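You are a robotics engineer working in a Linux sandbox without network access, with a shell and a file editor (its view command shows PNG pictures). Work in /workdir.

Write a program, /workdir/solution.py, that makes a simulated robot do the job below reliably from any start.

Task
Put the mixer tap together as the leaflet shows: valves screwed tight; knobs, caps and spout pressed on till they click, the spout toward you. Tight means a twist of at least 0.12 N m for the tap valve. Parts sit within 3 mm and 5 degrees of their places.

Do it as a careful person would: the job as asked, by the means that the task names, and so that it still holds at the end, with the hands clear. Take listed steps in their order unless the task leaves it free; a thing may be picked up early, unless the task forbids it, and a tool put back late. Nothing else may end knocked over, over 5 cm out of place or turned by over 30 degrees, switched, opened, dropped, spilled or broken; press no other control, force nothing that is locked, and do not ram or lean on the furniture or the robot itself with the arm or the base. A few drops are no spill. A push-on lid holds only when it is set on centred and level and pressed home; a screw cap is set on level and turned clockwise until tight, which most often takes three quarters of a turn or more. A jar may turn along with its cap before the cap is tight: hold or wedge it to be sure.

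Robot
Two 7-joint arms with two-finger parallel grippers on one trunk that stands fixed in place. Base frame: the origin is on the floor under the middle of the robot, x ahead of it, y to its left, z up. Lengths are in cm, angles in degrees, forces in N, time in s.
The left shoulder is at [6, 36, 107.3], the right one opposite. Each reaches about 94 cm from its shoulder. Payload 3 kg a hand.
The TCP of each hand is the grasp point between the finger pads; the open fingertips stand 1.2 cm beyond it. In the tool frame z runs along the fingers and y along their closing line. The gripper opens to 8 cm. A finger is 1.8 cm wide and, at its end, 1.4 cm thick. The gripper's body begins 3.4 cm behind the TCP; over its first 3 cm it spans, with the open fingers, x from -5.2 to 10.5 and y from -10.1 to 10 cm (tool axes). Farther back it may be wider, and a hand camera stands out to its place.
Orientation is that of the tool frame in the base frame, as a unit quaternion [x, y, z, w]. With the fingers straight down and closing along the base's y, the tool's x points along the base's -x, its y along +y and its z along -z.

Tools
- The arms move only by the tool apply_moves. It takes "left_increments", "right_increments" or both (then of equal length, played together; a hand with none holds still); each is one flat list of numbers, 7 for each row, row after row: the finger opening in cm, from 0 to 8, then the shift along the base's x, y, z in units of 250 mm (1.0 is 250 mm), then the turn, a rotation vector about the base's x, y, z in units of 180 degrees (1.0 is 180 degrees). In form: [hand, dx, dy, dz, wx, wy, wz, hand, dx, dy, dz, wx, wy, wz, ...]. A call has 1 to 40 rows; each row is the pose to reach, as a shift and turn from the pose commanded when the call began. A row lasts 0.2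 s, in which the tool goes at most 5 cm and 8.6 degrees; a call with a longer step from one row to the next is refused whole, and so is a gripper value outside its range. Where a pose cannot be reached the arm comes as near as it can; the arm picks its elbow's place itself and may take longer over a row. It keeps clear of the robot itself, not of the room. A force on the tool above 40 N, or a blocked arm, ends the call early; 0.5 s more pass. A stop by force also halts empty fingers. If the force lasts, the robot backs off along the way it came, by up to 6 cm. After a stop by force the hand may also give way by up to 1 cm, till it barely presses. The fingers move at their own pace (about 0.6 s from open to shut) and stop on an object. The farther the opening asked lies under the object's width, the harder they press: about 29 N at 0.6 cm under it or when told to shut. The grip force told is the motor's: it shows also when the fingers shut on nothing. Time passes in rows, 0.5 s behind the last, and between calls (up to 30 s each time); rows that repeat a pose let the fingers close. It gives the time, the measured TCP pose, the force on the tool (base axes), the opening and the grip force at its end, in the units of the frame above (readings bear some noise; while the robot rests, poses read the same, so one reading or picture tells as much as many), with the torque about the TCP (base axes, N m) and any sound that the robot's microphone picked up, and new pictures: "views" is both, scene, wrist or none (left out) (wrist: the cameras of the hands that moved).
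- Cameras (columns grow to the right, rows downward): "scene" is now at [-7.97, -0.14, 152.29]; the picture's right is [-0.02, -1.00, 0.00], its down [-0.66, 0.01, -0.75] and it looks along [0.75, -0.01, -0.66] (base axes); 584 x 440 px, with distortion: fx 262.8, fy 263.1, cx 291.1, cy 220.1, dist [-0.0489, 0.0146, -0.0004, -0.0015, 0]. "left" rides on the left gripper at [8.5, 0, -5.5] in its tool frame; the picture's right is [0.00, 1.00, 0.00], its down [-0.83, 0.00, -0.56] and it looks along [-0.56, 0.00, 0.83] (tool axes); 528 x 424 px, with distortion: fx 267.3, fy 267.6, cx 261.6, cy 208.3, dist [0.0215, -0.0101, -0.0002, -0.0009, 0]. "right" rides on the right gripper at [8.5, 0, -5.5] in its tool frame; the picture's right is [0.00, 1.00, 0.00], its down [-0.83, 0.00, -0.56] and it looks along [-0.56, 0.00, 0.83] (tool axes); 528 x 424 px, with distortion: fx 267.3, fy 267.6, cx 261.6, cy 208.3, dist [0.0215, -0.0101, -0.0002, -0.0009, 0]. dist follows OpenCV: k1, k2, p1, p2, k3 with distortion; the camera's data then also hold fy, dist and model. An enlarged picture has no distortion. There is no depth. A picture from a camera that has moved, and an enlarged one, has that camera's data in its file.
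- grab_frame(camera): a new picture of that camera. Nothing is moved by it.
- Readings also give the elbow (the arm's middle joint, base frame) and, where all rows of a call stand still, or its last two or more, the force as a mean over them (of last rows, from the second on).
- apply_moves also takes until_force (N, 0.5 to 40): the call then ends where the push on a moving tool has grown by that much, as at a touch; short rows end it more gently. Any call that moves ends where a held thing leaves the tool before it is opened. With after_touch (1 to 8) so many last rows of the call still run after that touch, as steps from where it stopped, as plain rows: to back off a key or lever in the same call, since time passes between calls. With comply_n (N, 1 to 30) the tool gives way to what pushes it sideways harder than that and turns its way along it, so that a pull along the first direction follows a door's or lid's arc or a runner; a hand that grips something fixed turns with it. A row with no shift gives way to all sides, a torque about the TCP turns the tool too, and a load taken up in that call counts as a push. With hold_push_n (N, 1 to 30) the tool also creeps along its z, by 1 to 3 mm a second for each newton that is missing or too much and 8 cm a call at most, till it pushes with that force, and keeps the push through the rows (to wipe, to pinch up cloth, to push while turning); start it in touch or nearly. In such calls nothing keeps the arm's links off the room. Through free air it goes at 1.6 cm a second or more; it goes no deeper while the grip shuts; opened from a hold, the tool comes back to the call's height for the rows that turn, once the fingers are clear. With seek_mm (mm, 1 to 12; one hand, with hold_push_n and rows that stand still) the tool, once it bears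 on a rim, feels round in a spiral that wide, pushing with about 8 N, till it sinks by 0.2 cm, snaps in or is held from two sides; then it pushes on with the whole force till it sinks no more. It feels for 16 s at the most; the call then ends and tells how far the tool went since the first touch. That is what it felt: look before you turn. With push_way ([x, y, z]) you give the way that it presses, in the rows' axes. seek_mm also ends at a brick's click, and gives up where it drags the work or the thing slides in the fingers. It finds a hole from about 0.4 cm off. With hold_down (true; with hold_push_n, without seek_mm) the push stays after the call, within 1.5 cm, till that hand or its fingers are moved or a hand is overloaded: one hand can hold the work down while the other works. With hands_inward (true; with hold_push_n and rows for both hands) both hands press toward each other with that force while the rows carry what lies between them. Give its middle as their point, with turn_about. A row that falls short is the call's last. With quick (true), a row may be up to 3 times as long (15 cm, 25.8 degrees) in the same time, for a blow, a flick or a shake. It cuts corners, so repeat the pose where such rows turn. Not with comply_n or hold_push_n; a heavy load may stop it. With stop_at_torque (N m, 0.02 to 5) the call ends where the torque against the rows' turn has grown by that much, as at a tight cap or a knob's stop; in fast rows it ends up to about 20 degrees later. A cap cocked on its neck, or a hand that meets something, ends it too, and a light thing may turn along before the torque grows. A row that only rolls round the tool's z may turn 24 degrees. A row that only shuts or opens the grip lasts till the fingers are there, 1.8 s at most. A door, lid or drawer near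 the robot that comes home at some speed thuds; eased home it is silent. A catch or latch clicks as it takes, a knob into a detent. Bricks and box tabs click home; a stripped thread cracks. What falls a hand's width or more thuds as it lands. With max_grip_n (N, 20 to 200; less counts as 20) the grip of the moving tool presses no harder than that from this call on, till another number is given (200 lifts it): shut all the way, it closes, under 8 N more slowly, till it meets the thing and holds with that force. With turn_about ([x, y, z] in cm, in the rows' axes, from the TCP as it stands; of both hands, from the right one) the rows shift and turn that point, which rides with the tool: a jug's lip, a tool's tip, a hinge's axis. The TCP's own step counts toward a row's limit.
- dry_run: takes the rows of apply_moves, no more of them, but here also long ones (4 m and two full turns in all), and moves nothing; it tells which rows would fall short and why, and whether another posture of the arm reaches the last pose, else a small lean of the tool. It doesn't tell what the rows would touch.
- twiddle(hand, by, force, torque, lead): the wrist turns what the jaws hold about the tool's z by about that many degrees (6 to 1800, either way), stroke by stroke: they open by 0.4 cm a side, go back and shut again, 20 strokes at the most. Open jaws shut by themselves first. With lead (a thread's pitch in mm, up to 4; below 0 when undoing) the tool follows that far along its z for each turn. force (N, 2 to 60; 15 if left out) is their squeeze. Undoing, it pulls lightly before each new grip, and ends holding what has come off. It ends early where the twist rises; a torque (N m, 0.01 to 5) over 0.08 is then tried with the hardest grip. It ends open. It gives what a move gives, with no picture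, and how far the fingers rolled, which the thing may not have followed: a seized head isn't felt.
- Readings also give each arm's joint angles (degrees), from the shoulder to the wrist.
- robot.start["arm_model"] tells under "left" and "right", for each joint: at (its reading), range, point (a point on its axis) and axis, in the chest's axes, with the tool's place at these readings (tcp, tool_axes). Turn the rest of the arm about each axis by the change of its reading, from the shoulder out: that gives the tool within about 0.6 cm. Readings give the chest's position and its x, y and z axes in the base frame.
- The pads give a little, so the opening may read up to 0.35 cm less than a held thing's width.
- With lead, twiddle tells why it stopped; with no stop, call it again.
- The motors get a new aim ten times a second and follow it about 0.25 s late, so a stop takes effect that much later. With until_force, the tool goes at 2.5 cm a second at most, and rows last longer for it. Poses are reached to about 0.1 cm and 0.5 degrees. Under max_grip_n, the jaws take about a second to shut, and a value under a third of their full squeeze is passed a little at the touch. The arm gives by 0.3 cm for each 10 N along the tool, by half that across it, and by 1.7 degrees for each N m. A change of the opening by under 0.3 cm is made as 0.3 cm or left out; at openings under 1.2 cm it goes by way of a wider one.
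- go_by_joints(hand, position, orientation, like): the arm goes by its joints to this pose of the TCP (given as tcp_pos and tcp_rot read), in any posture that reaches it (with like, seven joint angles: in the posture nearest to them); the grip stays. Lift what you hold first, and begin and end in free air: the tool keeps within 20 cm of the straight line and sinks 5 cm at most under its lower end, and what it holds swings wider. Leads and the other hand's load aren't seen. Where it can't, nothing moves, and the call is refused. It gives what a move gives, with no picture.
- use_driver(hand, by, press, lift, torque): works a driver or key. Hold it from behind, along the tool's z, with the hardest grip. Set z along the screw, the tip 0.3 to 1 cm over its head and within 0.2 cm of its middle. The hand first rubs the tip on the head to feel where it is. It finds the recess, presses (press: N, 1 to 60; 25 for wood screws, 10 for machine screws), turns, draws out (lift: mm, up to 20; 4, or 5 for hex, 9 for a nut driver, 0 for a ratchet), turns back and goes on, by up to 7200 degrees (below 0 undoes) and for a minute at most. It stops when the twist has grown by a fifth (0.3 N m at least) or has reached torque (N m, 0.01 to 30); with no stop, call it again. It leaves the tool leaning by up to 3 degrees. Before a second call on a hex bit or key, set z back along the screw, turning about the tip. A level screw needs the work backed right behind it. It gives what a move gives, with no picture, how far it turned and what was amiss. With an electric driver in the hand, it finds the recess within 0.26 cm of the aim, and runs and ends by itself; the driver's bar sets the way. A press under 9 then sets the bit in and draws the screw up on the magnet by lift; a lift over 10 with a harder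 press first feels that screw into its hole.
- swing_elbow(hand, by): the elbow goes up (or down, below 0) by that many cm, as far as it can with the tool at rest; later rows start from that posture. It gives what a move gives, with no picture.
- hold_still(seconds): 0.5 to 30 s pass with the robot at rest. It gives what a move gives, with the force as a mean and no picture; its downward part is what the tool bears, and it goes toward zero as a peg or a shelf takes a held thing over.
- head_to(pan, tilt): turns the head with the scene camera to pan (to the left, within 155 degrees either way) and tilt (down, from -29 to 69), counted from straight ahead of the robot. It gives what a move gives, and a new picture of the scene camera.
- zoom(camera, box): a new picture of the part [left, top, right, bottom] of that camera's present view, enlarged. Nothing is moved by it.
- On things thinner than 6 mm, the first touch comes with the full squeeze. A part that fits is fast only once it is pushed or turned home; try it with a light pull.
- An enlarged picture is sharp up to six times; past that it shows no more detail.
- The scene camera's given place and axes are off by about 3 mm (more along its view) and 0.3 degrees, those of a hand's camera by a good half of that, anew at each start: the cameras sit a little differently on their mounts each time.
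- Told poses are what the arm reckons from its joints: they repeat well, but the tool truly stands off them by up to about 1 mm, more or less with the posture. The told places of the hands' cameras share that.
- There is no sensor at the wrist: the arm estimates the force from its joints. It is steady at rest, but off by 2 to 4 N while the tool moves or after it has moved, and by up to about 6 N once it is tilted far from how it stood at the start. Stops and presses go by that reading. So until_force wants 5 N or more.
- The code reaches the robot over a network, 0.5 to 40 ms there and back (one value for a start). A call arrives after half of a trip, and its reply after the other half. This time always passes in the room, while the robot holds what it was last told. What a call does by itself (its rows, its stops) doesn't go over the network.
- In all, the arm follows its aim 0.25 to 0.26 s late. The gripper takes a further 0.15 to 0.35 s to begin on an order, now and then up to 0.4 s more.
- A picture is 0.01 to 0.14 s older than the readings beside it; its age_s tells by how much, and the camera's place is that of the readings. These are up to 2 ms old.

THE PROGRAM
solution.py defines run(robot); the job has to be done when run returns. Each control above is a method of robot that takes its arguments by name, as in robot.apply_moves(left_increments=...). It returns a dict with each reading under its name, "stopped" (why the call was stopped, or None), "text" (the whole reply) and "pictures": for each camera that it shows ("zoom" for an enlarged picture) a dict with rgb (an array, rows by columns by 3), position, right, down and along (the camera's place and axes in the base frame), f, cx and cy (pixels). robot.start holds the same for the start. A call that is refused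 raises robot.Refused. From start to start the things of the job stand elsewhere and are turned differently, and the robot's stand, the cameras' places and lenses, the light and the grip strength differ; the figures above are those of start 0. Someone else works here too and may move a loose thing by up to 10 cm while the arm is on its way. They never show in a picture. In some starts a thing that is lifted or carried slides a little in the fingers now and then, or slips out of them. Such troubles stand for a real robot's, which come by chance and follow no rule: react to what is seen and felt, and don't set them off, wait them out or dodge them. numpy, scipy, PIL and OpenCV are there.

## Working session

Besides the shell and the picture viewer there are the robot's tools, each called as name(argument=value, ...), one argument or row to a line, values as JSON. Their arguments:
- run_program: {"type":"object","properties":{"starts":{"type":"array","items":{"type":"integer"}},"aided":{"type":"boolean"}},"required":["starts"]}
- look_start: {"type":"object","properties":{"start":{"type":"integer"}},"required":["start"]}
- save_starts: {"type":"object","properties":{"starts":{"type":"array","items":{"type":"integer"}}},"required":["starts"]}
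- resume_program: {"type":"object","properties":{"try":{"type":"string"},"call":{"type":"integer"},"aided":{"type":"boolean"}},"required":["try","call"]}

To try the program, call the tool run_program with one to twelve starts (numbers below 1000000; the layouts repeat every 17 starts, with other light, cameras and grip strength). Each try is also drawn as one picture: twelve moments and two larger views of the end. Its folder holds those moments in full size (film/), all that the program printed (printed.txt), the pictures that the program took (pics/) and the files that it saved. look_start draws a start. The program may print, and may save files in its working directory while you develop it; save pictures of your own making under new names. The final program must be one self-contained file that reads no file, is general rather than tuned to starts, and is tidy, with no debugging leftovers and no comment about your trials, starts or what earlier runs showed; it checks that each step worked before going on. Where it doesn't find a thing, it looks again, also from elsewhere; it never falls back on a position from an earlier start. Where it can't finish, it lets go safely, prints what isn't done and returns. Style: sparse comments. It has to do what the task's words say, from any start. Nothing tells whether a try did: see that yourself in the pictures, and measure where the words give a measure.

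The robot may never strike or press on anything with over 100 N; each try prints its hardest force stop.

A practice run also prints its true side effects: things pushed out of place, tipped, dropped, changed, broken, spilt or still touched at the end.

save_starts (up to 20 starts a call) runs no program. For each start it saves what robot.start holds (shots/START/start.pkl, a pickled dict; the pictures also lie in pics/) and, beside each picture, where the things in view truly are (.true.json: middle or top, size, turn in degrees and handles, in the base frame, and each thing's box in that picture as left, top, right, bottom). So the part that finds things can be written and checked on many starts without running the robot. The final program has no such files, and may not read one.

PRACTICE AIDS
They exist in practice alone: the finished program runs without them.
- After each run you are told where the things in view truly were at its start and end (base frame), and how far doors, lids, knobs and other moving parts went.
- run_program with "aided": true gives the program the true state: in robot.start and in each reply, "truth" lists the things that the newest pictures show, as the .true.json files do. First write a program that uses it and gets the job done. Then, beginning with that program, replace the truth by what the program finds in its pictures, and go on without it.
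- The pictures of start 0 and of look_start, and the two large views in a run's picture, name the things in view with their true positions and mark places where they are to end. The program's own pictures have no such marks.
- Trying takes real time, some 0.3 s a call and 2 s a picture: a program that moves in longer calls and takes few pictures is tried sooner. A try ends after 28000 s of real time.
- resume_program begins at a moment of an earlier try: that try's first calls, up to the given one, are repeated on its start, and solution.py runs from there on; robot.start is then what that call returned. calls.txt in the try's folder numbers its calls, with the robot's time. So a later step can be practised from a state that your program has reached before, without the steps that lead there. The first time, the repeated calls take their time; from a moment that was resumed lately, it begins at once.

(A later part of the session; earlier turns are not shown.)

```bash
cd /workdir && cat src/80_job.py src/85_fitter.py
```

```text
# ---------------------------------------------------------------- handling parts

def held_shape(kind):
    return Squashed(kind.shape, 0.48) if kind.soft else kind.shape


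class Handler(Scout):
    """Picks parts up, sets them down and passes them from hand to hand."""

    def __init__(self, robot):
        super().__init__(robot)
        self.clue = None
        self.failed_meetings = []

    def holder(self):
        return next((hand for hand in self.hands if hand.load), None)

    def lose(self, thing, why):
        """Marks a thing as missing, to be looked for near where it was."""
        for hand in self.hands:
            if hand.load is thing:
                hand.load, thing.pose = None, hand.pose @ thing.held
        self.clue = thing.middle
        thing.pose = thing.held = thing.step = None
        raise Trouble(f"the {thing.kind.name} {why}")

    def check_load(self, hand):
        if hand.load and hand.opening < 0.25:
            self.lose(hand.load, "slipped out of the hand")

    def sight(self, hand, thing):
        """Measures where a loose thing lies, from just above it."""
        kind, bench = thing.kind, self.bench
        if kind is SPOUT:
            view = hand.look(thing.pose.apply([2, 0, 7]), 10)
        else:
            view = hand.look(thing.middle, max(kind.shape.radius, kind.shape.top / 2) + 1.5)
        view.screens += bench.screens(thing.middle, thing)
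        support, pose = settle([view], kind.shape, thing.pose, 1.1)
        if kind is SPOUT:
            support, pose = refine([view], kind.shape, pose, [0.3, 0.3, 0.05, 3, 3, 5])
        note("sight", kind.name, support, pose.p, pose.p - thing.pose.p, pose.axis, tru(hand, kind, pose), pics=drawn([view], kind.shape, pose))
        if support < 0.27:
            self.lose(thing, "is no longer where it was")
        if bench.on_rack(thing):
            bench.shift_rack((pose.p - thing.pose.p) * [1, 1, 0])
        thing.pose, thing.sighted = resting(pose), True

    def sight_neighbours(self, hand, thing):
        bench = self.bench
        near = [t for t in bench.standing(thing) if t.loose and not t.sighted and not bench.on_rack(t)
                and norm(t.middle - thing.middle) < 11]
        view = hand.look(thing.middle, 13) if near else None
        for other in near:
            view.screens = [(hand.pose, Gripper(hand.opening))] + bench.screens(other.middle, other)
            if shown_share(view, other.kind.shape, other.pose) > 0.8:
                support, pose = settle([view], other.kind.shape, other.pose, 0.7, (4, 3, 2))
                note("neighbour", other.kind.name, support, pose.p - other.pose.p, tru(hand, other.kind, pose), pics=drawn([view], other.kind.shape, pose))
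                if support > 0.35:
                    other.pose, other.sighted = resting(pose), True

    def room_for(self, hand, thing, tool):
        pos, rot = tool.p[None], tool.r[None]
        if hand.arm.overreach(pos, rot)[0] > 0.3:
            return -1.0
        return self.bench.relief(thing).room(pos, rot, FINE_SKIN + hand.grip / 2 * FINE_SPREAD)[0]

    def pick(self, thing, way):
        """Picks the thing up, unless a close look calls for a new plan."""
        hand, kind, grip, planned, known = way.hand, thing.kind, way.grip, thing.pose, thing.sighted
        self.park(self.other(hand))
        hand.grip = min(grip.wide, 8.0)
        expected = self.room_for(hand, thing, way.tool)
        self.go(hand, way.tool + HOVER * Z)
        self.sight(hand, thing)
        if expected < 1.5:
            self.sight_neighbours(hand, thing)
        tool = thing.pose @ planned.inverse() @ way.tool
        room = self.room_for(hand, thing, tool)
        if room < min(0.1 if known else 0.5, expected):
            note("replan", room, expected)
            return
        hand.line(tool + 4 * Z, hold=0)
        hand.descend(tool, 12)
        note("down", hand.pose.p - tool.p, room, hand.reading("wrist_force"))
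        if not hand.at(tool, 0.3):
            raise Trouble(f"the hand didn't get down to the {kind.name}")
        hand.shut(grip.width)
        note("grip", hand.opening, grip.width, hand.reading("grip_force"))
        least, most = (0.9, 3.1) if kind.soft else (1.6, 5) if grip.rough else (grip.width - 0.55, grip.width + 0.5)
        if not max(least, 0.25) < hand.opening < most:
            hand.jaws(grip.wide)
            raise Trouble(f"the jaws didn't close on the {kind.name}")
        held = hand.pose.inverse() @ thing.pose
        thing.held, thing.rough, hand.load = held if grip.rough else centred(held), grip.rough, thing
        if kind is SPOUT:
            self.draw_spout(hand, thing.pose)
        else:
            hand.line(hand.pose + 3 * Z, step=1.5)
        self.check_load(hand)

    def draw_spout(self, hand, pose):
        """The spout leans in its socket and jams unless it is set straight first."""
        straight = from_rotvec(0.85 * rotvec(swing(pose.axis, Z)))
        hand.line(about(hand.pose, pose.apply(1.05 * Z), straight))
        hand.line(hand.pose + 2.6 * Z, step=0.3)
        hand.line(hand.pose + 2 * Z, step=1)

    def study(self, hand):
        """Measures how the part sits in the hand, and gives its pose."""
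        self.check_load(hand)
        thing = hand.load
        kind, shape, pose = thing.kind, held_shape(thing.kind), hand.pose @ thing.held
        if kind is SPOUT:
            view = hand.look(pose.apply(3.5 * Z), 5)
        else:
            view = hand.look(pose.apply(kind.middle), max(shape.radius, shape.top / 2) + 1)
        axes, reaches = hand.pose.r, (12, 8, 6, 4, 3, 2)
        poses = [about(pose, pose.p, turn(pose.axis, a)) for a in (range(0, 60, 10) if kind is VALVE else (0,))]
        _, near = search([view], shape, poses, grid(0.6 if kind.soft else 0.15, 0, 0, step=0.03) @ axes.T, 0.03)
        support, near = refine([view], shape, near, [0.1, 0.05, 0.02, 1, 1, 3], axes, reaches)
        pad = hand.pose.apply(PAD)
        poses = [about(near, pad, turn(axes[:, 1], a)) for a in range(-24, 25, 4)]
        _, far = search([view], shape, poses, grid(0.8, 0, 0.8, step=0.05) @ axes.T, 0.04)
        better, far = refine([view], shape, far, [0.3, 0.05, 0.3, 1, 5, 3], axes, reaches)
        i = hand.pose.inverse()
        note("held", kind.name, hand.opening, thing.held.p, support, (i @ near).p, (i @ near).axis, better, (i @ far).p, (i @ far).axis, tru(hand, kind, near), "x", axes[:, 0], pics=drawn([view], shape, near) + drawn([view], shape, far))
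        slid = better > max(0.3, (1.1 if norm(far.p - near.p) > 0.25 else 1.4) * support)
        if slid and not kind.soft:
            note("slid", far.p - pose.p)
            pose = far
        elif support > 0.15:
            pose = near
        thing.held = hand.pose.inverse() @ pose
        return pose

    def let_go(self, hand):
        thing = hand.load
        for opening in (2.2, 2.8, 3.7) if thing.kind.soft else (hand.opening + 0.4, hand.opening + 1.2):
            hand.jaws(opening)
        thing.pose, thing.held, thing.sighted, hand.load = hand.pose @ thing.held, None, False, None

    def set_down(self, way):
        hand, thing = way.hand, way.hand.load
        planned = way.tool @ thing.held
        self.go(hand, way.tool + 3 * Z)
        pose = hand.pose @ thing.held if thing.rough else self.study(hand)
        tool = about(hand.pose, pose.p, swing(pose.axis, planned.axis)) + (planned.p - pose.p)
        hand.descend(tool + 0.08 * Z, 8, 0.7)
        self.check_load(hand)
        self.let_go(hand)
        thing.pose = planned + (self.bench.table - planned.apply(thing.kind.skin)[:, 2].min()) * Z * upright(planned)
        hand.line(hand.pose + 4 * Z)

    def hand_over(self, planner, way):
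        taker, giver = way.hand, self.other(way.hand)
        thing, kind = giver.load, giver.load.kind
        meeting = next((m for m in planner.meetings(giver, way)
                        if all(norm(m.p - f.p) > 9 or norm(m.r - f.r) > 0.6 for f in self.failed_meetings)), None)
        if meeting is None:
            self.failed_meetings.clear()
            raise Trouble("the hands can't meet")
        note("meet", meeting.p, meeting.axis, meeting.r[:, 0])
        self.failed_meetings.append(meeting)
        self.go(giver, meeting)
        self.study(giver)
        pose = giver.pose @ centred(thing.held)
        taker.grip = min(way.grip.wide, 8.0)
        tool = pose @ way.grip.pose
        self.go(taker, tool + -12 * tool.axis)
        try:
            pose = self.take(taker, giver, way.grip, pose)
        except Trouble:
            taker.jaws(way.grip.wide)
            taker.line(tool + -12 * tool.axis)
            raise
        self.failed_meetings.pop()
        thing.held, taker.load, giver.load = centred(taker.pose.inverse() @ pose), thing, None
        giver.jaws(giver.opening + 1.6)
        giver.line(giver.pose + -9 * giver.pose.axis)
        self.park(giver)

    def take(self, taker, giver, grip, pose):
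        """Closes one hand on the part that the other offers; gives the part's pose."""
        kind, tool = giver.load.kind, pose @ grip.pose
        taker.line(tool + -4 * tool.axis)
        self.check_load(giver)
        view = taker.look(pose.apply(kind.middle), 3.5)
        view.screens.append((giver.pose, Gripper(giver.opening)))
        offered = giver.pose @ giver.load.held
        _, seen = search([view], kind.shape, [offered], grid(0.4, 0.4, 0.4, step=0.05), 0.04)
        support, seen = refine([view], kind.shape, seen, [0.15, 0.15, 0.15, 1, 1, 1])
        note("offer", support, seen.p - offered.p, seen.axis - offered.axis, pics=drawn([view], kind.shape, seen))
        if support > 0.2:
            pose = seen @ offered.inverse() @ pose
        tool = pose @ grip.pose
        taker.line(tool + -2.5 * tool.axis, hold=0)
        taker.line(tool, step=1.5, until_force=10)
        if not taker.at(tool, 0.3):
            raise Trouble("the hands didn't meet")
        taker.shut(grip.width)
        note("took", taker.opening, taker.reading("wrist_force"), giver.reading("wrist_force"))
        if abs(taker.opening - grip.width + 0.1) > 0.35:
            raise Trouble(f"the other hand didn't get hold of the {kind.name}")
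        return pose
# ---------------------------------------------------------------- work at the tap

class Fitter(Handler):
    """Puts parts on their posts, makes them fast and checks them."""

    def mark(self, hand, step, screens):
        """The middle of the step's post at its shoulder, as this hand's camera finds it."""
        post = self.bench.post(step.post)
        tall = [t for t in self.bench.stack(step.post) if t.kind in (VALVE, SHROUD, KNOB)]
        shape, pose = (tall[-1].kind.shape, tall[-1].pose) if tall else (POSTS[step.post], post)
        view = hand.look(pose.apply(shape.top * Z), 2.8)
        view.screens += screens + [(t.pose, t.kind.shape) for t in self.bench.stack(step.post) if t.pose is not pose]
        _, found = search([view], shape, [pose], grid(0.3, 0.3, 0, step=0.03), 0.03)
        support, found = refine([view], shape, found, [1, 1, 0.03, 0, 0, 0])
        note("mark", support, found.p - pose.p, pics=drawn([view], shape, found))
        return np.array([*(found if support > 0.25 else pose).p[:2], post.p[2]])

    def lower(self, hand, step, tool, facing):
        """Brings the held part down on its post, and gives the post's middle."""
        thing = hand.load
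        planned = tool @ thing.held
        self.go(hand, tool + (self.bench.post(step.post).p[2] + step.clear + 2.2 - planned.p[2]) * Z)
        for aside in (0, 0, 0.12, -0.12):
            pose = self.study(hand)
            if angle(pose.axis, Z) > 12:
                raise Trouble(f"the {thing.kind.name} has turned in the hand")
            foot = self.mark(hand, step, [(pose, held_shape(thing.kind))])
            rot = facing @ thing.held.r.T if thing.kind is SPOUT else swing(pose.axis, Z) @ hand.pose.r
            level = Pose(foot - rot @ thing.held.p + aside * unit(np.cross(rot[:, 1], Z)), rot)
            depth = self.bench.release_height(step, Grip(thing.kind, thing.held.inverse()))
            hand.line(level + (step.clear + 0.6) * Z, step=2)
            for _ in range(2):
                reply = hand.descend(level + depth * Z, 8, 0.4)
                self.check_load(hand)
                note("in", brief(reply), hand.pose.p - level.p, depth, hand.reading("wrist_force"), tru(hand, thing.kind, hand.pose @ thing.held))
                if hand.pose.p[2] - level.p[2] < step.high:
                    return foot
                if hand.reading("wrist_force")[2] > 5:
                    break
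            hand.line(level + (step.clear + 2.2) * Z, step=2)
        raise Trouble(f"the {thing.kind.name} doesn't go on")

    def fit(self, step, way):
        hand, thing, kind = way.hand, way.hand.load, step.kind
        hand.clicked = False
        foot = self.lower(hand, step, way.tool, self.bench.goal(step, 0).r)
        if kind in (KNOB, SPOUT) and not hand.press() and not self.holds_fast(hand):
            hand.line(hand.pose + 3 * Z, step=1)
            raise Trouble(f"the {kind.name} didn't click")
        self.let_go(hand)
        thing.step, tool = step, hand.pose
        for _ in range(3):
            fast = True
            if kind is VALVE:
                fast = self.screw(hand, foot)
            elif kind in (RED_CAP, BLUE_CAP):
                fast = hand.clicked or self.push_home(hand, foot + (step.home + kind.shape.top) * Z)
            hand.line(Pose([*hand.pose.p[:2], tool.p[2] + 7], hand.pose.r), step=2.5)
            if not self.inspect(hand, thing, step, foot):
                self.lose(thing, "isn't on its post")
            note("seated", True, self.seated(thing, step, foot), fast)
            if fast and self.seated(thing, step, foot):
                return
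            if kind.shape is O_RING:
                hand = self.nudge(thing, step, foot)
            elif kind not in (RED_CAP, BLUE_CAP):
                break
        if kind is VALVE and fast:
            self.unscrew(hand, thing, foot)
        if not (kind in (KNOB, SPOUT, RED_CAP, BLUE_CAP) and fast):
            thing.step = None
            raise Trouble(f"the {kind.name} doesn't sit right")

    def holds_fast(self, hand):
        """Tries the held part with a light pull."""
        start = hand.pose
        hand.line(start + 0.9 * Z, step=0.2, until_force=8)
        fast = hand.reading("wrist_force")[2] < -5 and hand.pose.p[2] < start.p[2] + 0.8
        note("pull", fast, hand.pose.p - start.p, hand.reading("wrist_force"))
        return fast

    def inspect(self, hand, thing, step, foot):
        """Measures a part on its post; tells whether it shows there."""
        kind = thing.kind
        pose = Pose(foot + step.home * Z, self.bench.goal(step, 0).r)
        view = hand.look(pose.apply(kind.middle), 10 if kind is SPOUT else 3.6)
        view.screens += [(t.pose, t.kind.shape) for t in self.bench.stack(step.post) if t is not thing and t.kind is KNOB]
        if step.home < 1 and kind is not SHROUD:
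            view.screens.append((Pose(foot), POSTS[step.post]))
        if kind is INSERT:
            _, high = search([view], kind.shape, [pose + 4 * Z], grid(0.1, 0.1, 1.0, step=0.05), 0.03)
            stuck = view.painted("green", high.apply(circle(0.6) + kind.shape.top * Z)) > 0.9 and high.p[2] > foot[2] - 0.6
            thing.pose = high if stuck else pose
            note("green", view.painted("green", foot + LIP * Z + circle(0.5)), stuck, tru(hand, kind, thing.pose), pics=[(view,)])
            return stuck or view.painted("green", foot + LIP * Z + circle(0.5)) > 0.2
        span = 0.45 if kind.shape is O_RING else 0.09
        poses = [pose @ Pose(0 * Z, turn(Z, a)) for a in (range(0, 60, 10) if kind is VALVE else (0,))]
        shifts = grid(span, span, 0.09, step=0.045) if kind.shape is O_RING else grid(span, span, 0.6, step=0.045) + 0.3 * Z
        _, pose = search([view], kind.shape, poses, shifts, 0.03)
        slack = [0.3, 0.3, 0.1, 4, 4, 0] if kind.shape is O_RING else [0.05, 0.05, 0.5, 4, 4, 10]
        support, thing.pose = refine([view], kind.shape, pose, slack)
        note("after", kind.name, support, thing.pose.p - foot, thing.pose.axis, tru(hand, kind, thing.pose), pics=drawn([view], kind.shape, thing.pose))
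        return support > 0.22

    def seated(self, thing, step, foot):
        miss = thing.pose.p - foot - step.home * Z
        return miss[2] < 0.2 and norm(miss[:2]) < 0.22 and angle(thing.pose.axis, Z) < 4

    def nudge(self, thing, step, foot):
        """Centres a ring that rides on the post's lip; gives the hand that did it."""
        offset = thing.pose.p - foot - 1.5 * thing.pose.axis
        way = Planner(self.bench, self.hands, step, thing).astride(foot + 0.08 * Z, offset)
        note("nudge", offset, way.cost)
        if way.cost > HOPELESS:
            raise Trouble(f"the {thing.kind.name} can't be centred")
        hand = way.hand
        self.park(self.other(hand))
        hand.grip = way.grip.wide
        self.go(hand, way.tool + 5 * Z)
        hand.descend(way.tool, 8, 1)
        for opening in (3.5, 3.0, way.grip.wide):
            hand.jaws(opening)
        return hand

    def push_home(self, hand, top):
        """Presses on the top of a part with the shut fingertips; tells whether it clicked."""
        rot = hand.pose.r
        tips = TIPS @ rot.T
        edge = tips.mean(0) if np.ptp(tips[:, 2]) < 0.1 else 0.3 * tips.mean(0) + 0.7 * tips[tips[:, 2].argmin()]
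        touch = Pose(top - [*edge[:2], tips[:, 2].min()], rot)
        hand.line(Pose([*hand.pose.p[:2], touch.p[2] + 1.2], rot), step=1.5)
        hand.jaws(0)
        hand.line(touch + 1.2 * Z)
        hand.descend(touch + -0.2 * Z, 8, 0.4)
        hand.press()
        hand.grip = 4.0
        return hand.clicked

    def take_hexagon(self, hand, foot):
        hand.jaws(3.5)
        hand.descend(Pose(foot + 2.6 * Z, swing(hand.pose.axis, -Z) @ hand.pose.r), 8, 1)

    def screw(self, hand, foot):
        """Turns the valve by its hexagon; tells whether it came tight."""
        self.take_hexagon(hand, foot)
        for _ in range(3):
            reply = hand.call("twiddle", hand=hand.name, by=900, force=15, torque=0.2, lead=1.5)
            hand.grip = min(hand.opening, 8.0)
            note("twiddle", brief(reply), hand.pose.p - foot, hand.opening)
            if "rose to the torque" in reply["text"]:
                return True
        return False

    def unscrew(self, hand, thing, foot):
        self.take_hexagon(hand, foot)
        reply = hand.call("twiddle", hand=hand.name, by=-1200, force=25, lead=-1.5)
        note("undo", brief(reply), hand.pose.p - foot, hand.opening)
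        hand.jaws(3.5)
        hand.line(hand.pose + 7 * Z, step=2.5)
        self.inspect(hand, thing, thing.step, foot)
```

```bash
cd /workdir && cat src/90_job.py; cat x6.py; cat runs/029_start0/printed.txt | cut -c1-260 | head -40
```

```text
# ---------------------------------------------------------------- the job

class Job(Fitter):
    def held_grip(self, thing):
        if not thing.rough:
            thing.held = centred(thing.held)
        return Grip(thing.kind, thing.held.inverse(), rough=thing.rough)

    def advance(self, step):
        """Makes the next move toward a step; tells when the step is done."""
        bench, hand = self.bench, self.holder()
        if hand is None:
            if bench.missing():
                self.look_again(self.clue)
            things = [t for t in bench.things if t.kind is step.kind and t.loose]
            way, thing = min(((Planner(bench, self.hands, step, t).begin(), t) for t in things), key=lambda w: w[0].cost)
            note("plan", step.kind.name, way.cost, way.hand and (way.hand.name, way.grip.tilt, way.grip.rough), hand_time(self))
            if way.cost < 60 or not self.make_room(thing):
                if way.hand is None:
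                    raise Trouble(f"the {step.kind.name} can't be got at")
                self.pick(thing, way)
            return False
        self.check_load(hand)
        self.park(self.other(hand))
        planner = Planner(bench, self.hands, step, hand.load)
        way = planner.onward(hand, self.held_grip(hand.load))
        note("onward", way.action, way.cost)
        if way.cost > 2 * HOPELESS:
            raise Trouble(f"there is no way on with the {step.kind.name}")
        if way.action == "hand over":
            self.hand_over(planner, way)
        elif way.action == "fit":
            self.fit(step, way)
        elif step.kind is SPOUT:
            self.lower(hand, step._replace(low=-1.5), way.tool, (way.tool @ hand.load.held).r)
            self.let_go(hand)
            hand.line(hand.pose + 4 * Z)
        else:
            self.set_down(way)
        return self.done(step)

    def done(self, step):
        return any(t.step is step for t in self.bench.things)

    def planner(self, thing):
        return Planner(self.bench, self.hands, [s for s in STEPS if s.kind is thing.kind][-1], thing)

    def clear_the_way(self):
        """Moves the parts that the growing tap would shut in."""
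        bench = self.bench
        for thing in sorted(bench.things, key=lambda t: -t.kind.shape.top):
            if thing.pose is None or np.abs(bench.tap.local(thing.middle))[:2].max() > 25 or bench.on_rack(thing):
                continue
            planner = self.planner(thing)
            now = cheapest(planner.takes([thing.pose])[0]).cost
            for step in STEPS[:STEPS.index(planner.step)]:
                planner.here.add(bench.goal(step, step.home).apply(step.kind.skin))
            later = cheapest(planner.takes([thing.pose])[0]).cost
            if later > 14 and (later > now + 3 or later > HOPELESS) and STEPS.index(planner.step) > 7:
                note("later", thing.kind.name, now, later)
                self.persist(lambda: self.move_aside(thing))

    def make_room(self, thing):
        """Moves a neighbour of a thing that is hard to get at; tells whether there was one to move."""
        bench = self.bench
        near = [t for t in bench.standing(thing) if t.loose and not bench.on_rack(t) and norm(t.middle - thing.middle) < 9]
        for other in sorted(near, key=lambda t: norm(t.middle - thing.middle)):
            planner = self.planner(other)
            if planner.begin([planner.relayed]).cost < 45:
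                self.persist(lambda: self.move_aside(other))
                return True
        return False

    def move_aside(self, thing):
        """Makes the next move toward having the thing on a free spot; tells when there is no more to do."""
        hand = self.holder()
        if hand is None and self.bench.missing():
            self.look_again(self.clue)
            return True
        planner = self.planner(thing)
        if hand is None:
            way = planner.begin([planner.relayed])
            note("aside", thing.kind.name, way.cost)
            return way.hand is None or self.pick(thing, way)
        way = planner.relayed(hand, self.held_grip(thing))
        if way.cost > 2 * HOPELESS:
            raise Trouble(f"there is no place for the {thing.kind.name}")
        self.set_down(way)
        return True

    def recover(self):
        """Lifts the hands clear after a mishap."""
        for hand in self.hands:
            try:
                self.check_load(hand)
            except Trouble as trouble:
                print(f"Trying again: {trouble}.")
            if hand.pose.p[2] < self.bench.table + 18 and not self.other(hand).load:
                hand.line(hand.pose + 5 * Z, step=2)

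    def persist(self, move):
        """Repeats a move until it tells that it is done."""
        mishaps = 0
        for _ in range(30):
            try:
                if move():
                    return
            except (Trouble, self.robot.Refused) as trouble:
                mishaps += 1
                note("TROUBLE", trouble)
                if mishaps > 5:
                    raise
                print(f"Trying again: {trouble}.")
                self.recover()
        raise Trouble("a step takes too many moves")

    def assemble(self):
        for hand in self.hands:
            hand.calibrate()
            hand.grip = 8.0
        self.park(*self.hands)
        self.find_bench()
        self.clear_the_way()
        for step in STEPS:
            self.persist(lambda: self.advance(step))

    def withdraw(self):
        """Sets down what a hand still holds, and takes the hands away."""
        hand = self.holder()
        if hand:
            self.recover()
        if hand and hand.load:
            spot = self.bench.free_spots(hand.load, 1)[0]
            lowest = hand.pose.apply(hand.skin())[:, 2].min()
            tool = Pose([*spot[:2], hand.pose.p[2] - lowest + self.bench.table], hand.pose.r)
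            self.go(hand, tool + HOVER * Z)
            hand.descend(tool + 0.1 * Z, 8, 0.7)
            self.let_go(hand)
            hand.line(hand.pose + HOVER * Z)
        self.park(*self.hands)


def run(robot):
    job = Job(robot)
    for stage in (job.assemble, job.withdraw):
        try:
            stage()
        except (Trouble, robot.Refused) as trouble:
            print(f"Stopped: {trouble}.")
    left = [step.kind.name for step in STEPS if not (job.bench and job.done(step))]
    print("Not fitted: " + ", ".join(left) + "." if left else "The tap is assembled.")
def run(robot):
    job = Job(robot); h = job.hands[0]
    def byj(goal):
        q0, t0 = h.reading("joint angles"), h.readings["time_s"]
        q, ok = h.arm.solve(goal.p[None], goal.r[None])
        path = h.arm.forward(np.linspace(q0, q[0], 21))[0]
        d = unit(goal.p - h.pose.p); dev = np.linalg.norm(np.cross(path - h.pose.p, d), axis=1).max(); sink = min(goal.p[2], h.pose.p[2]) - path[:, 2].min()
        try:
            r = h.call("go_by_joints", hand=h.name, position=goal.p.tolist(), orientation=Rotation.from_matrix(goal.r).as_quat().tolist(), like=q[0].tolist())
            print("dev %.1f sink %.1f" % (dev, sink), "dq", np.abs(q[0] - q0).max().round(), "dt", round(h.readings["time_s"] - t0, 1), q[0].round(), h.reading("joint angles"), (h.pose.p - goal.p).round(2), brief(r))
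        except robot.Refused as e:
            print("dev %.1f sink %.1f" % (dev, sink), "REFUSED", str(e)[:300])
    job.park(job.hands[1])
    P = job.parking(h)
    byj(P)
    byj(Pose([70, 5, 110], turn(Z, 60) @ DOWN)); byj(P)
    byj(Pose([60, -25, 110], turn(Z, -120) @ DOWN)); byj(P)
    byj(Pose([60, 10, 108], turn(Z, -90) @ turn(Y, 60) @ DOWN)); byj(P)
    byj(Pose([60, 10, 108], turn(Z, -90) @ turn(Y, -85) @ DOWN))
    byj(Pose([60, 10, 108], turn(Z, 90) @ turn(Y, 85) @ DOWN))
    byj(Pose([60, -25, 110], DOWN)); byj(Pose([20, 95, 110], DOWN))
    for yaw in (0, -100, 100):
        byj(Pose([70, 15, 108], turn(Z, yaw) @ DOWN))
        h.jaws(3.5)
        for by in (400, 400, -400):
            r = h.call("twiddle", hand=h.name, by=by, force=15, torque=0.2)
            print(by, h.reading("joint angles"), brief(r))
dev 4.8 sink 0.0 dq 43.0 dt 2.7 [-35. -30.  -0. 142.   0.  67.   0.] [-34.  -29.7  -0.4 142.3  -0.2  67.7   0.8] [ 0.01  0.03 -0.03] []
dev 12.2 sink -0.0 dq 85.0 dt 3.4 [26. 30. -0. 72.  0. 78. 86.] [24.4 30.4  2.1 71.3 -1.1 78.7 86.4] [-0.03  0.03  0.01] []
dev 12.1 sink 0.1 dq 86.0 dt 3.5 [-35. -30.  -0. 142.   0.  67.   0.] [-33.9 -29.7  -0.4 142.2  -0.2  67.6   0.9] [ 0.08 -0.05  0.02] []
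dev 23.3 sink 0.9 REFUSED it found no way there; nothing moved
dev 0.0 sink 0.0 dq 1.0 dt 0.7 [-35. -30.  -0. 142.   0.  67.   0.] [-33.9 -29.7  -0.5 142.2  -0.2  67.6   0.9] [ 0.08 -0.03  0.02] []
dev 9.1 sink -0.0 dq 77.0 dt 2.9 [ 43.  32.  -3.  79. -43. 110. -49.] [ 42.3  32.4  -2.   79.  -43.6 109.8 -49.3] [ 0.02 -0.01 -0.02] []
dev 9.1 sink 0.0 dq 77.0 dt 2.9 [-35. -30.  -0. 142.   0.  67.   0.] [-34.  -29.8  -0.4 142.4  -0.3  67.4   0.9] [ 0.    0.05 -0.01] []
dev 4.0 sink 0.4 dq 135.0 dt 3.9 [   5.   12.    2.  122.   91.   81. -134.] [   3.1   12.2    4.2  121.6   90.6   80.9 -133.3] [ 0.1  -0.05  0.01] []
dev 0.0 sink 0.0 dq 180.0 dt 4.9 [  5.  12.   2. 122.  91.  81.  46.] [  2.   12.    5.4 121.8  90.5  80.4  46.2] [ 0.05 -0.02  0.01] []
dev 2.7 sink 1.3 REFUSED it found no way there; nothing moved
dev 19.7 sink 2.9 dq 123.0 dt 3.6 [-77.   9.  -0. 103.   0.  68. -77.] [-72.3   8.9  -4.7 102.9   1.   68.  -77.5] [ 0.    0.02 -0.02] []
dev 20.9 sink 0.0 dq 96.0 dt 3.3 [18. 22. -0. 87.  0. 71. 18.] [17.7 22.1  0.6 87.  -0.3 70.7 18.3] [ 0.04 -0.04  0.  ] []
400 [17.6 22.1  0.6 87.1 -0.2 70.6 18.3] ['fingers rolled: 0.0', 'strokes: 0', 'stopped: the jaws are shut, and hold nothing']
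400 [17.7 22.1  0.6 87.1 -0.2 70.6 18.3] ['fingers rolled: 0.0', 'strokes: 0', 'stopped: the jaws are shut, and hold nothing']
-400 [17.6 22.1  0.6 87.1 -0.2 70.6 18.3] ['fingers rolled: 0.0', 'strokes: 0', 'stopped: the jaws are shut, and hold nothing']
dev 0.1 sink 0.0 dq 100.0 dt 3.1 [ 18.  22.  -0.  87.   0.  71. -82.] [ 17.6  22.2   0.6  86.8  -0.3  71.  -81.6] [0.02 0.   0.03] []
400 [ 17.6  22.2   0.6  86.8  -0.3  71.  -81.6] ['fingers rolled: 0.0', 'strokes: 0', 'stopped: the jaws are shut, and hold nothing']
400 [ 17.6  22.2   0.6  86.8  -0.3  71.  -81.6] ['fingers rolled: 0.0', 'strokes: 0', 'stopped: the jaws are shut, and hold nothing']
-400 [ 17.6  22.2   0.6  86.8  -0.3  71.  -81.6] ['fingers rolled: 0.0', 'strokes: 0', 'stopped: the jaws are shut, and hold nothing']
dev 0.1 sink 0.2 dq 196.0 dt 5.4 [ 32.  23. -17.  87.   7.  71. 114.] [ 33.6  23.4 -19.   86.5   7.9  71.5 113.5] [ 0.08  0.01 -0.02] []
400 [ 33.6  23.4 -19.   86.5   8.   71.5 113.5] ['fingers rolled: 0.0', 'strokes: 0', 'stopped: the jaws are shut, and hold nothing']
400 [ 33.6  23.4 -19.   86.5   7.9  71.5 113.5] ['fingers rolled: 0.0', 'strokes: 0', 'stopped: the jaws are shut, and hold nothing']
-400 [ 33.6  23.4 -19.   86.5   7.9  71.5 113.5] ['fingers rolled: 0.0', 'strokes: 0', 'stopped: the jaws are shut, and hold nothing']
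```

```bash
cd /workdir && cat an.py ed.py; for r in 027_start1 027_start8 028_start17 028_start19 028_start20 028_start21 028_start22 028_start23; do echo "== $r"; grep -n -E "left the tool|thud|slid|TROUBLE" runs/$r/notes.txt | cut -c1-230; done; grep -h twiddle runs/028_start23/notes.txt runs/028_start17/notes.txt | cut -c1-260
```

```text
import sys,glob,re,numpy as np
# an.py RUN[_startN] : anomalies in notes
for run in sorted(f for a in sys.argv[1:] for f in glob.glob(f'/workdir/runs/{a}*')):
    try: L=open(run+'/notes.txt').read().split('\n')
    except: continue
    out=[]; last=''
    for l in L:
        w=l.split()
        if len(w)<2: continue
        k=w[1]; l=re.sub(r'\s+',' ',l).replace('[ ','[').replace(' ]',']')
        m=re.search(r'TRUE d\[(.*?)\]',l); d=np.array(m.group(1).split(),float) if m else np.zeros(3)
        f=re.findall(r' (-?\d\.\d+) ',l); bad=False
        if k in('TROUBLE','travel','replan','aside','hunt','fallen','slid','undo',"nudge","pull","later") or k=="event" and "snap" not in l and "rose to" not in l: bad=True
        if k=="plan": last=l; bad=float((re.search(r" (\d+\.\d+) ",l) or [0,99])[1])>25
        if k=='tap': bad=float(w[2])<.33
        if k in('sight','after'): bad=float(f[0])<.33 or abs(d).max()>.25
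        if k=='in': bad=abs(d).max()>.25 or ('stopped' in l and not any(x in last for x in('knob','spout 1','neck','cap','tap valve')))
        if k=='held': bad=abs(d).max()>.28
        if k in('mark','offer'): bad=float(w[2])<.3
        if k=='green': bad=float(w[2])<.8
        if k=='seated': bad=w[2]!='True' or w[3]!='True' or (w[4]!='True' and any(x in last for x in('knob','neck','cap')))
        if k=='twiddle': bad='stopped' in l and 'rose to' not in l
        if bad: out.append('  '+l[:230])
    print(run.split('/')[-1],last[-60:]); print('\n'.join(out))
def sub(f, a, b):
    f = f if '/' in f else [g for g in __import__('glob').glob(f'/workdir/src/{f}*')][0]
    s = open(f).read()
    assert s.count(a) == 1, (f, s.count(a), a)
    open(f, 'w').write(s.replace(a, b))
def between(f, a, b, new):
    f = f if '/' in f else [g for g in __import__('glob').glob(f'/workdir/src/{f}*')][0]
    s = open(f).read(); i = s.index(a); j = s.index(b, i + 1) if b else len(s)
    open(f, 'w').write(s[:i] + new + s[j:])
== 027_start1
== 027_start8
== 028_start17
120:120 slid [ 0.009  0.191 -0.144]
140:140 slid [-0.094  0.098 -0.069]
211:211 slid [ 0.162 -0.162 -0.117]
224:224 slid [ 0.183  0.104 -0.293]
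== 028_start19
136:136 TROUBLE the tap valve doesn't sit right
144:144 slid [ 0.023 -0.005 -0.479]
230:230 TROUBLE the blue index cap is no longer where it was
== 028_start20
215:215 slid [-0.043 -0.016 -0.17 ]
== 028_start21
37:37 slid [0.02  0.071 0.116]
95:95 TROUBLE the jaws didn't close on the valve seal
100:100 event right apply_moves stopped in row 3 (right hand): the held thing left the tool; the commanded pose is now the measured one ['stopped in row 3 (right hand): the held thing left the tool; the commanded pose is now the m
101:101 TROUBLE the valve seal slipped out of the hand
137:137 event right apply_moves stopped in row 5 (right hand): the held thing left the tool; the commanded pose is now the measured one ['heard: thud', 'stopped in row 5 (right hand): the held thing left the tool; the commanded po
138:138 travel ['heard: thud', 'stopped in row 5 (right hand): the held thing left the tool; the commanded pose is now the measured one'] [-7.175 -8.422 -0.037] [ 13.5  19.    4.9 117.8 -21.6  50.3 -56.6]
139:139 TROUBLE the right hand didn't get there
171:171 TROUBLE the left hand didn't get there
175:175 event left apply_moves stopped in row 8 (left hand): the held thing left the tool; the commanded pose is now the measured one ['heard: thud', 'stopped in row 8 (left hand): the held thing left the tool; the commanded pose 
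176:176 travel ['heard: thud', 'stopped in row 8 (left hand): the held thing left the tool; the commanded pose is now the measured one'] [18.338 23.711  0.053] [ 159.9  -70.9 -113.6   61.7  -55.    80.   -84.1]
177:177 TROUBLE the left hand didn't get there
223:223 TROUBLE the left hand didn't get there
227:227 TROUBLE the left hand didn't get there
231:231 TROUBLE the left hand didn't get there
235:235 TROUBLE the left hand didn't get there
239:239 TROUBLE the left hand didn't get there
243:243 TROUBLE the left hand didn't get there
== 028_start22
67:67 event left apply_moves stopped in row 8 (left hand): the held thing left the tool; the commanded pose is now the measured one ['heard: thud', 'stopped in row 8 (left hand): the held thing left the tool; the commanded pose is
68:68 travel ['heard: thud', 'stopped in row 8 (left hand): the held thing left the tool; the commanded pose is now the measured one'] [-5.567 -9.895  2.055] [ 32.5  43.2  -6.8  82.    6.1  55.  -12.8]
69:69 TROUBLE the left hand didn't get there
78:78 TROUBLE the jaws didn't close on the washer jumper
83:83 TROUBLE the washer jumper is no longer where it was
107:107 TROUBLE there is no way on with the washer jumper
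109:109 TROUBLE there is no way on with the washer jumper
111:111 TROUBLE there is no way on with the washer jumper
113:113 TROUBLE there is no way on with the washer jumper
115:115 TROUBLE there is no way on with the washer jumper
117:117 TROUBLE there is no way on with the washer jumper
== 028_start23
91:91 TROUBLE the valve seal doesn't go on
160:160 slid [-0.008 -0.183 -0.121]
175:175 TROUBLE the tap valve doesn't sit right
179:179 TROUBLE the right hand didn't get there
183:183 TROUBLE the right hand didn't get there
187:187 TROUBLE the right hand didn't get there
191:191 TROUBLE the right hand didn't get there
195:195 TROUBLE the right hand didn't get there
148 twiddle ['fingers rolled: 900.0', 'strokes: 7'] [-0.041  0.051  2.317] 3.89
149 event left twiddle the twist at the wrist rose to the torque asked for ['fingers rolled: 198.0', 'strokes: 4', 'stopped: the twist at the wrist rose to the torque asked for'] [75.96 12.55 83.68] 3.89
150 twiddle ['fingers rolled: 198.0', 'strokes: 4', 'stopped: the twist at the wrist rose to the torque asked for'] [-0.051  0.061  2.267] 3.89
169 twiddle ['fingers rolled: 900.0', 'strokes: 6'] [ 0.17  -0.01   1.887] 4.52
170 twiddle ['fingers rolled: 346.0', 'strokes: 9'] [0.06  0.07  2.097] 4.52
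171 event right twiddle the arm has no room for the strokes ['fingers rolled: 2.0', 'strokes: 5', 'stopped: the arm has no room for the strokes'] [76.   -2.57 83.5 ] 2.26
172 twiddle ['fingers rolled: 2.0', 'strokes: 5', 'stopped: the arm has no room for the strokes'] [0.05  0.03  2.087] 2.26
128 twiddle ['fingers rolled: 900.0', 'strokes: 6'] [-0.018 -0.055  2.149] 3.9
129 event left twiddle the twist at the wrist rose to the torque asked for ['fingers rolled: 170.0', 'strokes: 4', 'stopped: the twist at the wrist rose to the torque asked for'] [76.   12.59 83.66] 3.88
130 twiddle ['fingers rolled: 170.0', 'strokes: 4', 'stopped: the twist at the wrist rose to the torque asked for'] [-0.008 -0.055  2.069] 3.88
149 twiddle ['fingers rolled: 900.0', 'strokes: 6'] [-0.036 -0.097  2.259] 3.9
150 event left twiddle the twist at the wrist rose to the torque asked for ['fingers rolled: 206.0', 'strokes: 4', 'stopped: the twist at the wrist rose to the torque asked for'] [76.   -2.6  83.85] 3.88
151 twiddle ['fingers rolled: 206.0', 'strokes: 4', 'stopped: the twist at the wrist rose to the torque asked for'] [-0.016 -0.057  2.259] 3.88
```

```bash
cd /workdir && cat src/20_solid.py src/22_fit.py; cat dev.py t18.py
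```

```text
# ---------------------------------------------------------------- shapes

def frame(axis):
    """A rotation whose third column is the given axis."""
    z = unit(np.asarray(axis, float))
    x = unit(np.cross(Y if abs(z[1]) < 0.9 else X, z))
    return np.column_stack([x, np.cross(z, x), z])


class Pose:
    """A place and an orientation; a @ b is b expressed outside of a."""

    def __init__(self, p, r=np.eye(3)):
        self.p, self.r = np.array(p, float), np.array(r, float)

    def __matmul__(self, other):
        return Pose(self.apply(other.p), self.r @ other.r)

    def __add__(self, shift):
        return Pose(self.p + shift, self.r)

    def apply(self, pts):
        return np.asarray(pts, float) @ self.r.T + self.p

    def local(self, pts):
        return (pts - self.p) @ self.r

    def inverse(self):
        return Pose(-self.p @ self.r, self.r.T)

    @property
    def axis(self):
        return self.r[:, 2]


def about(pose, point, rot):
    """The pose turned about a point."""
    return Pose(point + rot @ (pose.p - point), rot @ pose.r)


def segment(a, b, spacing):
    a, b = np.array(a, float), np.array(b, float)
    count = max(2, int(norm(b - a) / spacing))
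    return a + np.outer((np.arange(count) + 0.5) / count, b - a), np.tile(unit(b - a), (count, 1))


def joined(pieces):
    return tuple(np.concatenate(column) for column in zip(*pieces))


class Solid:
    """A turned shape from its closed (radius, height) profile; a third entry marks a soft corner."""
    CELL = 0.01

    def __init__(self, *profile):
        self.profile = np.array([p[:2] for p in profile], float)
        self.sharp = np.array([len(p) == 2 and p[0] > 0 for p in profile])
        self.radius, self.top = self.profile.max(0)
        self.foot = self.profile[:, 1].min()
        cells = np.round((self.profile - [0, self.foot]) / self.CELL).astype(np.int32) + [0, 4]
        mask = np.zeros(cells.max(0)[::-1] + 5, np.uint8)
        cv2.fillPoly(mask, [cells], 1)
        self.mask = cv2.erode(mask, np.ones((3, 3), np.uint8)).astype(bool)

    def contains(self, pts):
        r = np.hypot(pts[..., 0], pts[..., 1]) / self.CELL + 0.5
        h = (pts[..., 2] - self.foot) / self.CELL + 4.5
        rows, cols = self.mask.shape
        return self.mask[np.clip(h, 0, rows - 1).astype(int), np.clip(r, 0, cols - 1).astype(int)]

    def hides(self, pts, eye):
        steps = np.concatenate([np.arange(0.03, 0.5, 0.03), np.arange(0.5, 7, 0.08)])
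        return self.contains(pts[:, None] + steps[:, None] * unit(eye - pts)[:, None]).any(1)

    def lines(self, eye, spacing):
        """Creases and silhouettes as pieces of (points, tangents)."""
        pieces = []
        for i, (r, h) in enumerate(self.profile):
            if self.sharp[i]:
                a = np.linspace(0, 2 * np.pi, max(10, int(2 * np.pi * r / spacing)), endpoint=False)
                c, s = np.cos(a), np.sin(a)
                pieces.append((np.stack([r * c, r * s, h + 0 * a], 1), np.stack([-s, c, 0 * a], 1)))
            j = (i + 1) % len(self.profile)
            r2, h2 = self.profile[j]
            if h2 - h > 0.25 and r > 0 and (self.sharp[i] or self.sharp[j]):
                cos = (r + (r2 - r) / (h2 - h) * (eye[2] - h)) / max(np.hypot(*eye[:2]), 1e-6)
                for side in (-1, 1) if abs(cos) < 0.97 else ():
                    out = heading(bearing(eye) + side * np.degrees(np.arccos(cos)))
                    pieces.append(segment(r * out + h * Z, r2 * out + h2 * Z, spacing))
        return pieces

    def edges(self, eye, spacing):
        """Edge points that show from the eye, with their tangents, in the shape's own axes."""
        pts, tangents = joined(self.lines(eye, spacing))
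        shown = ~self.hides(pts, eye)
        return pts[shown], tangents[shown]

    def section(self):
        """The corners of the narrowest cut through the axis."""
        return np.vstack([self.profile, self.profile * [-1, 1]])

    def skin(self):
        """Points all over the surface."""
        ring = np.vstack([segment([*a, 0], [*b, 0], 0.25)[0]
                          for a, b in zip(self.profile, np.roll(self.profile, 1, 0))] +
                         [np.pad(self.profile, ((0, 0), (0, 1)))])
        return np.vstack([np.outer(ring[:, 0], heading(a)) + np.outer(ring[:, 1], Z) for a in range(0, 360, 10)])


class Nut(Solid):
    """A turned shape with a hexagonal stretch whose flats face along y."""

    def __init__(self, flats, low, high, *profile):
        super().__init__(*profile)
        self.flats, self.span = flats, (low, high)

    def contains(self, pts):
        across = np.abs(pts @ np.array([heading(a) for a in (30, 90, 150)]).T).max(-1)
        between = (pts[..., 2] > self.span[0]) & (pts[..., 2] < self.span[1] - 0.01)
        return super().contains(pts) | (between & (across < self.flats / 2 - 0.01))

    def section(self):
        return np.vstack([super().section(), list(itertools.product((-self.flats / 2, self.flats / 2), self.span))])

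    def skin(self):
        corner, (low, high) = self.flats / np.sqrt(3), self.span
        return np.vstack([super().skin(), Solid((0, low), (corner, low), (corner, high), (0, high)).skin()])

    def lines(self, eye, spacing):
        corners = [self.flats / np.sqrt(3) * heading(a) for a in range(0, 420, 60)]
        low, high = (h * Z for h in self.span)
        pieces = super().lines(eye, spacing)
        for a, b in zip(corners, corners[1:]):
            pieces += [segment(a + low, a + high, spacing), segment(a + high, b + high, spacing)]
        return pieces


class SwanNeck(Solid):
    """A turned foot with a tube that rises from it and arches over toward x."""

    def __init__(self, bore, rise, bend, outlet, *profile):
        super().__init__(*profile)
        self.tube, self.rise, self.bend = bore, rise, bend
        a = np.radians(np.arange(0, 181, 3))
        arch = (np.stack([bend - bend * np.cos(a), 0 * a, rise + bend * np.sin(a)], 1),
                np.stack([np.sin(a), 0 * a, np.cos(a)], 1))
        self.spine = joined([segment(self.top * Z, rise * Z, 0.25), arch,
                             segment([2 * bend, 0, rise], [2 * bend, 0, outlet], 0.25)])

    def lines(self, eye, spacing):
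        pts, tangents = self.spine
        side = self.tube * unit(np.cross(tangents, eye - pts))
        return super().lines(eye, spacing) + [(pts + side, tangents), (pts - side, tangents)]

    def hides(self, pts, eye):
        ray, to = unit(eye - pts), self.spine[0] - pts[:, None]
        along = np.maximum((to * ray[:, None]).sum(2), 0)
        gap = np.linalg.norm(to - along[..., None] * ray[:, None], axis=2).min(1)
        return super().hides(pts, eye) | (gap < 0.9 * self.tube)

    def skin(self):
        pts, tangents = self.spine
        return np.vstack([super().skin()] + [pts + 1.1 * self.tube * (c * Y + s * np.cross(tangents, Y))
                                             for c, s, _ in map(heading, range(0, 360, 20))])


class Squashed:
    """A soft shape pressed together along its y."""

    def __init__(self, shape, share):
        self.shape, self.scale = shape, np.array([1, share, 1])
        self.radius, self.top = shape.radius, shape.top

    def edges(self, eye, spacing):
        pts, tangents = self.shape.edges(eye / self.scale, spacing)
        return pts * self.scale, unit(tangents * self.scale)

    def hides(self, pts, eye):
        return self.shape.hides(pts / self.scale, eye / self.scale)


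class Blocks:
    """Boxes given by their low and high corners."""

    def __init__(self, boxes):
        self.boxes = np.array(boxes, float)

    def edges(self, eye, spacing):
        return np.zeros((0, 3)), np.zeros((0, 3))

    def hides(self, pts, eye):
        ray = (eye - pts)[:, None, None] + 1e-9
        crossings = np.sort((self.boxes - pts[:, None, None]) / ray, axis=2)
        enter, leave = crossings[:, :, 0].max(2), crossings[:, :, 1].min(2)
        return ((enter < leave) & (leave > 0) & (enter < 1)).any(1)


class Group:
    """Shapes fixed to each other, each with its offset."""

    def __init__(self, *members):
        self.members = [(np.array(offset, float), shape) for offset, shape in members]

    def edges(self, eye, spacing):
        pieces = []
        for offset, shape in self.members:
            pts, tangents = shape.edges(eye - offset, spacing)
            pieces.append((pts + offset, tangents))
        pts, tangents = joined(pieces)
        shown = ~self.hides(pts, eye)
        return pts[shown], tangents[shown]

    def hides(self, pts, eye):
        return np.any([shape.hides(pts - offset, eye - offset) for offset, shape in self.members], axis=0)
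def outline(view, shape, pose, spacing):
    """The shape's edge points that the view can show, in the shape's axes."""
    pts, tangents = shape.edges(pose.local(view.pos), spacing)
    world = pose.apply(pts)
    shown = view.inside(view.project(world)) & ~view.blocked(world)
    return pts[shown], tangents[shown]


def grid(*spans, step):
    return np.array(list(itertools.product(*[np.arange(-s, s + 1e-6, step) if s else [0.0] for s in spans])))


def search(views, shape, poses, shifts, blur, bonus=0.0, spacing=0.25):
    """The best of the given poses and shifts, with its share of supported edge."""
    best = -1.0, poses[0]
    for pose in poses:
        total, count = np.zeros(len(shifts)), 0
        for view in views:
            pts, tangents = outline(view, shape, pose, spacing)
            if len(pts):
                total += view.support(pose.apply(pts), tangents @ pose.r.T, blur * view.scale(pose.p), shifts).sum(1)
                count += len(pts)
        total = total / max(count, 1) + bonus
        k = np.argmax(total)
        if count > 8 and total[k] > best[0]:
            best = total[k], pose + shifts[k]
    return best


def refine(views, shape, pose, slack, basis=np.eye(3), reaches=(6, 4, 3, 2)):
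    """The fitted pose and its support. slack: play in shift and turn along the basis' axes."""
    def moved(x):
        return Pose(pose.p + basis @ x[:3], from_rotvec(basis @ x[3:]) @ pose.r)

    def model(pts, tangents):
        return lambda x: (moved(x).apply(pts), tangents @ moved(x).r.T)

    x = np.zeros(6)
    for reach in reaches:
        shown = [(view, outline(view, shape, moved(x), 0.1)) for view in views]
        items = [(view, model(*edges)) for view, edges in shown if len(edges[0]) > 8]
        if not items:
            return 0.0, pose
        x = polish(items, x, slack, reach)
    return float(np.concatenate([view.support(*m(x), 1.5)[0] for view, m in items]).mean()), moved(x)
import glob,pickle,json,sys,time
for _f in sorted(glob.glob('/workdir/src/*.py')): exec(compile(open(_f).read(),_f,'exec'))
from PIL import Image
np.set_printoptions(precision=3,suppress=True,linewidth=170)
def overlay(v,pts,sc=1,col=(0,255,255),im=None):
    if im is None: im=np.ascontiguousarray(cv2.resize(v.rgb,None,fx=sc,fy=sc,interpolation=cv2.INTER_CUBIC).clip(0,255).astype(np.uint8))
    for u in v.project(pts):
        u=(u+.5)*sc-.5
        if abs(u).max()<5000: cv2.circle(im,(int(u[0]*8),int(u[1]*8)),5,col,-1,cv2.LINE_AA,3)
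    return im
def sheet(ims,nc,out='/workdir/tmp/a.png',labels=None):
    w=max(i.shape[1] for i in ims);h=max(i.shape[0] for i in ims)
    W=np.zeros((h*((len(ims)+nc-1)//nc),w*nc,3),np.uint8)
    for k,i in enumerate(ims):
        i=np.ascontiguousarray(i.astype(np.uint8))
        if labels: cv2.putText(i,str(labels[k]),(3,14),0,.45,(255,255,0),1,cv2.LINE_AA)
        W[h*(k//nc):h*(k//nc)+i.shape[0],w*(k%nc):w*(k%nc)+i.shape[1]]=i
    Image.fromarray(W).save(out)
def loadpic(f):
    d=json.load(open(f[:-4]+'.json')); d['rgb']=np.array(Image.open(f).convert('RGB')); return d
from t16 import *
import types
note=lambda *a,**k:None
def world(n):
    d,T,v,tap=setup(n); b=Bench(tap); T=list(T)
    for t in b.things:
        i=next(i for i,(k,P) in enumerate(T) if k is t.kind); t.pose=T.pop(i)[1]
    b.align_rack(); b.clutter=clutter(v,tap,b.points())
    st=pickle.load(open(f'shots/{n}/start.pkl','rb')); rb=types.SimpleNamespace(start=st); hs=[Hand(rb,dict(st),x) for x in ('left','right')]
    return b,hs
if __name__=='__main__':
  for n in [int(a) for a in sys.argv[1:]]:
    b,hs=world(n); out=[]; t0=time.time()
    for s in STEPS:
        c=[(Planner(b,hs,s,t),t) for t in b.things if t.kind is s.kind and t.loose]; c=[(p.begin(),p,t) for p,t in c]; w,p,t=min(c,key=lambda x:x[0].cost)
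        txt=f'{s.kind.name.split()[-1][:4]}:{w.cost:.0f}'
        if w.hand:
            o=p.onward(w.hand,w.grip); txt+=f'{w.hand.name[0]}{w.grip.tilt:.0f}'+{'fit':'','hand over':'H','set down':'R',None:'?'}[o.action]
            if o.action=='hand over':
                t.held=w.grip.pose.inverse(); w.hand.load=t; m=p.meetings(w.hand,o); w.hand.load=None; t.held=None; txt+=f'{len(m)}'
        out.append(txt); t.step=s; t.pose=b.goal(s,s.home)
    print(n,' '.join(out),round(time.time()-t0),flush=True)
```

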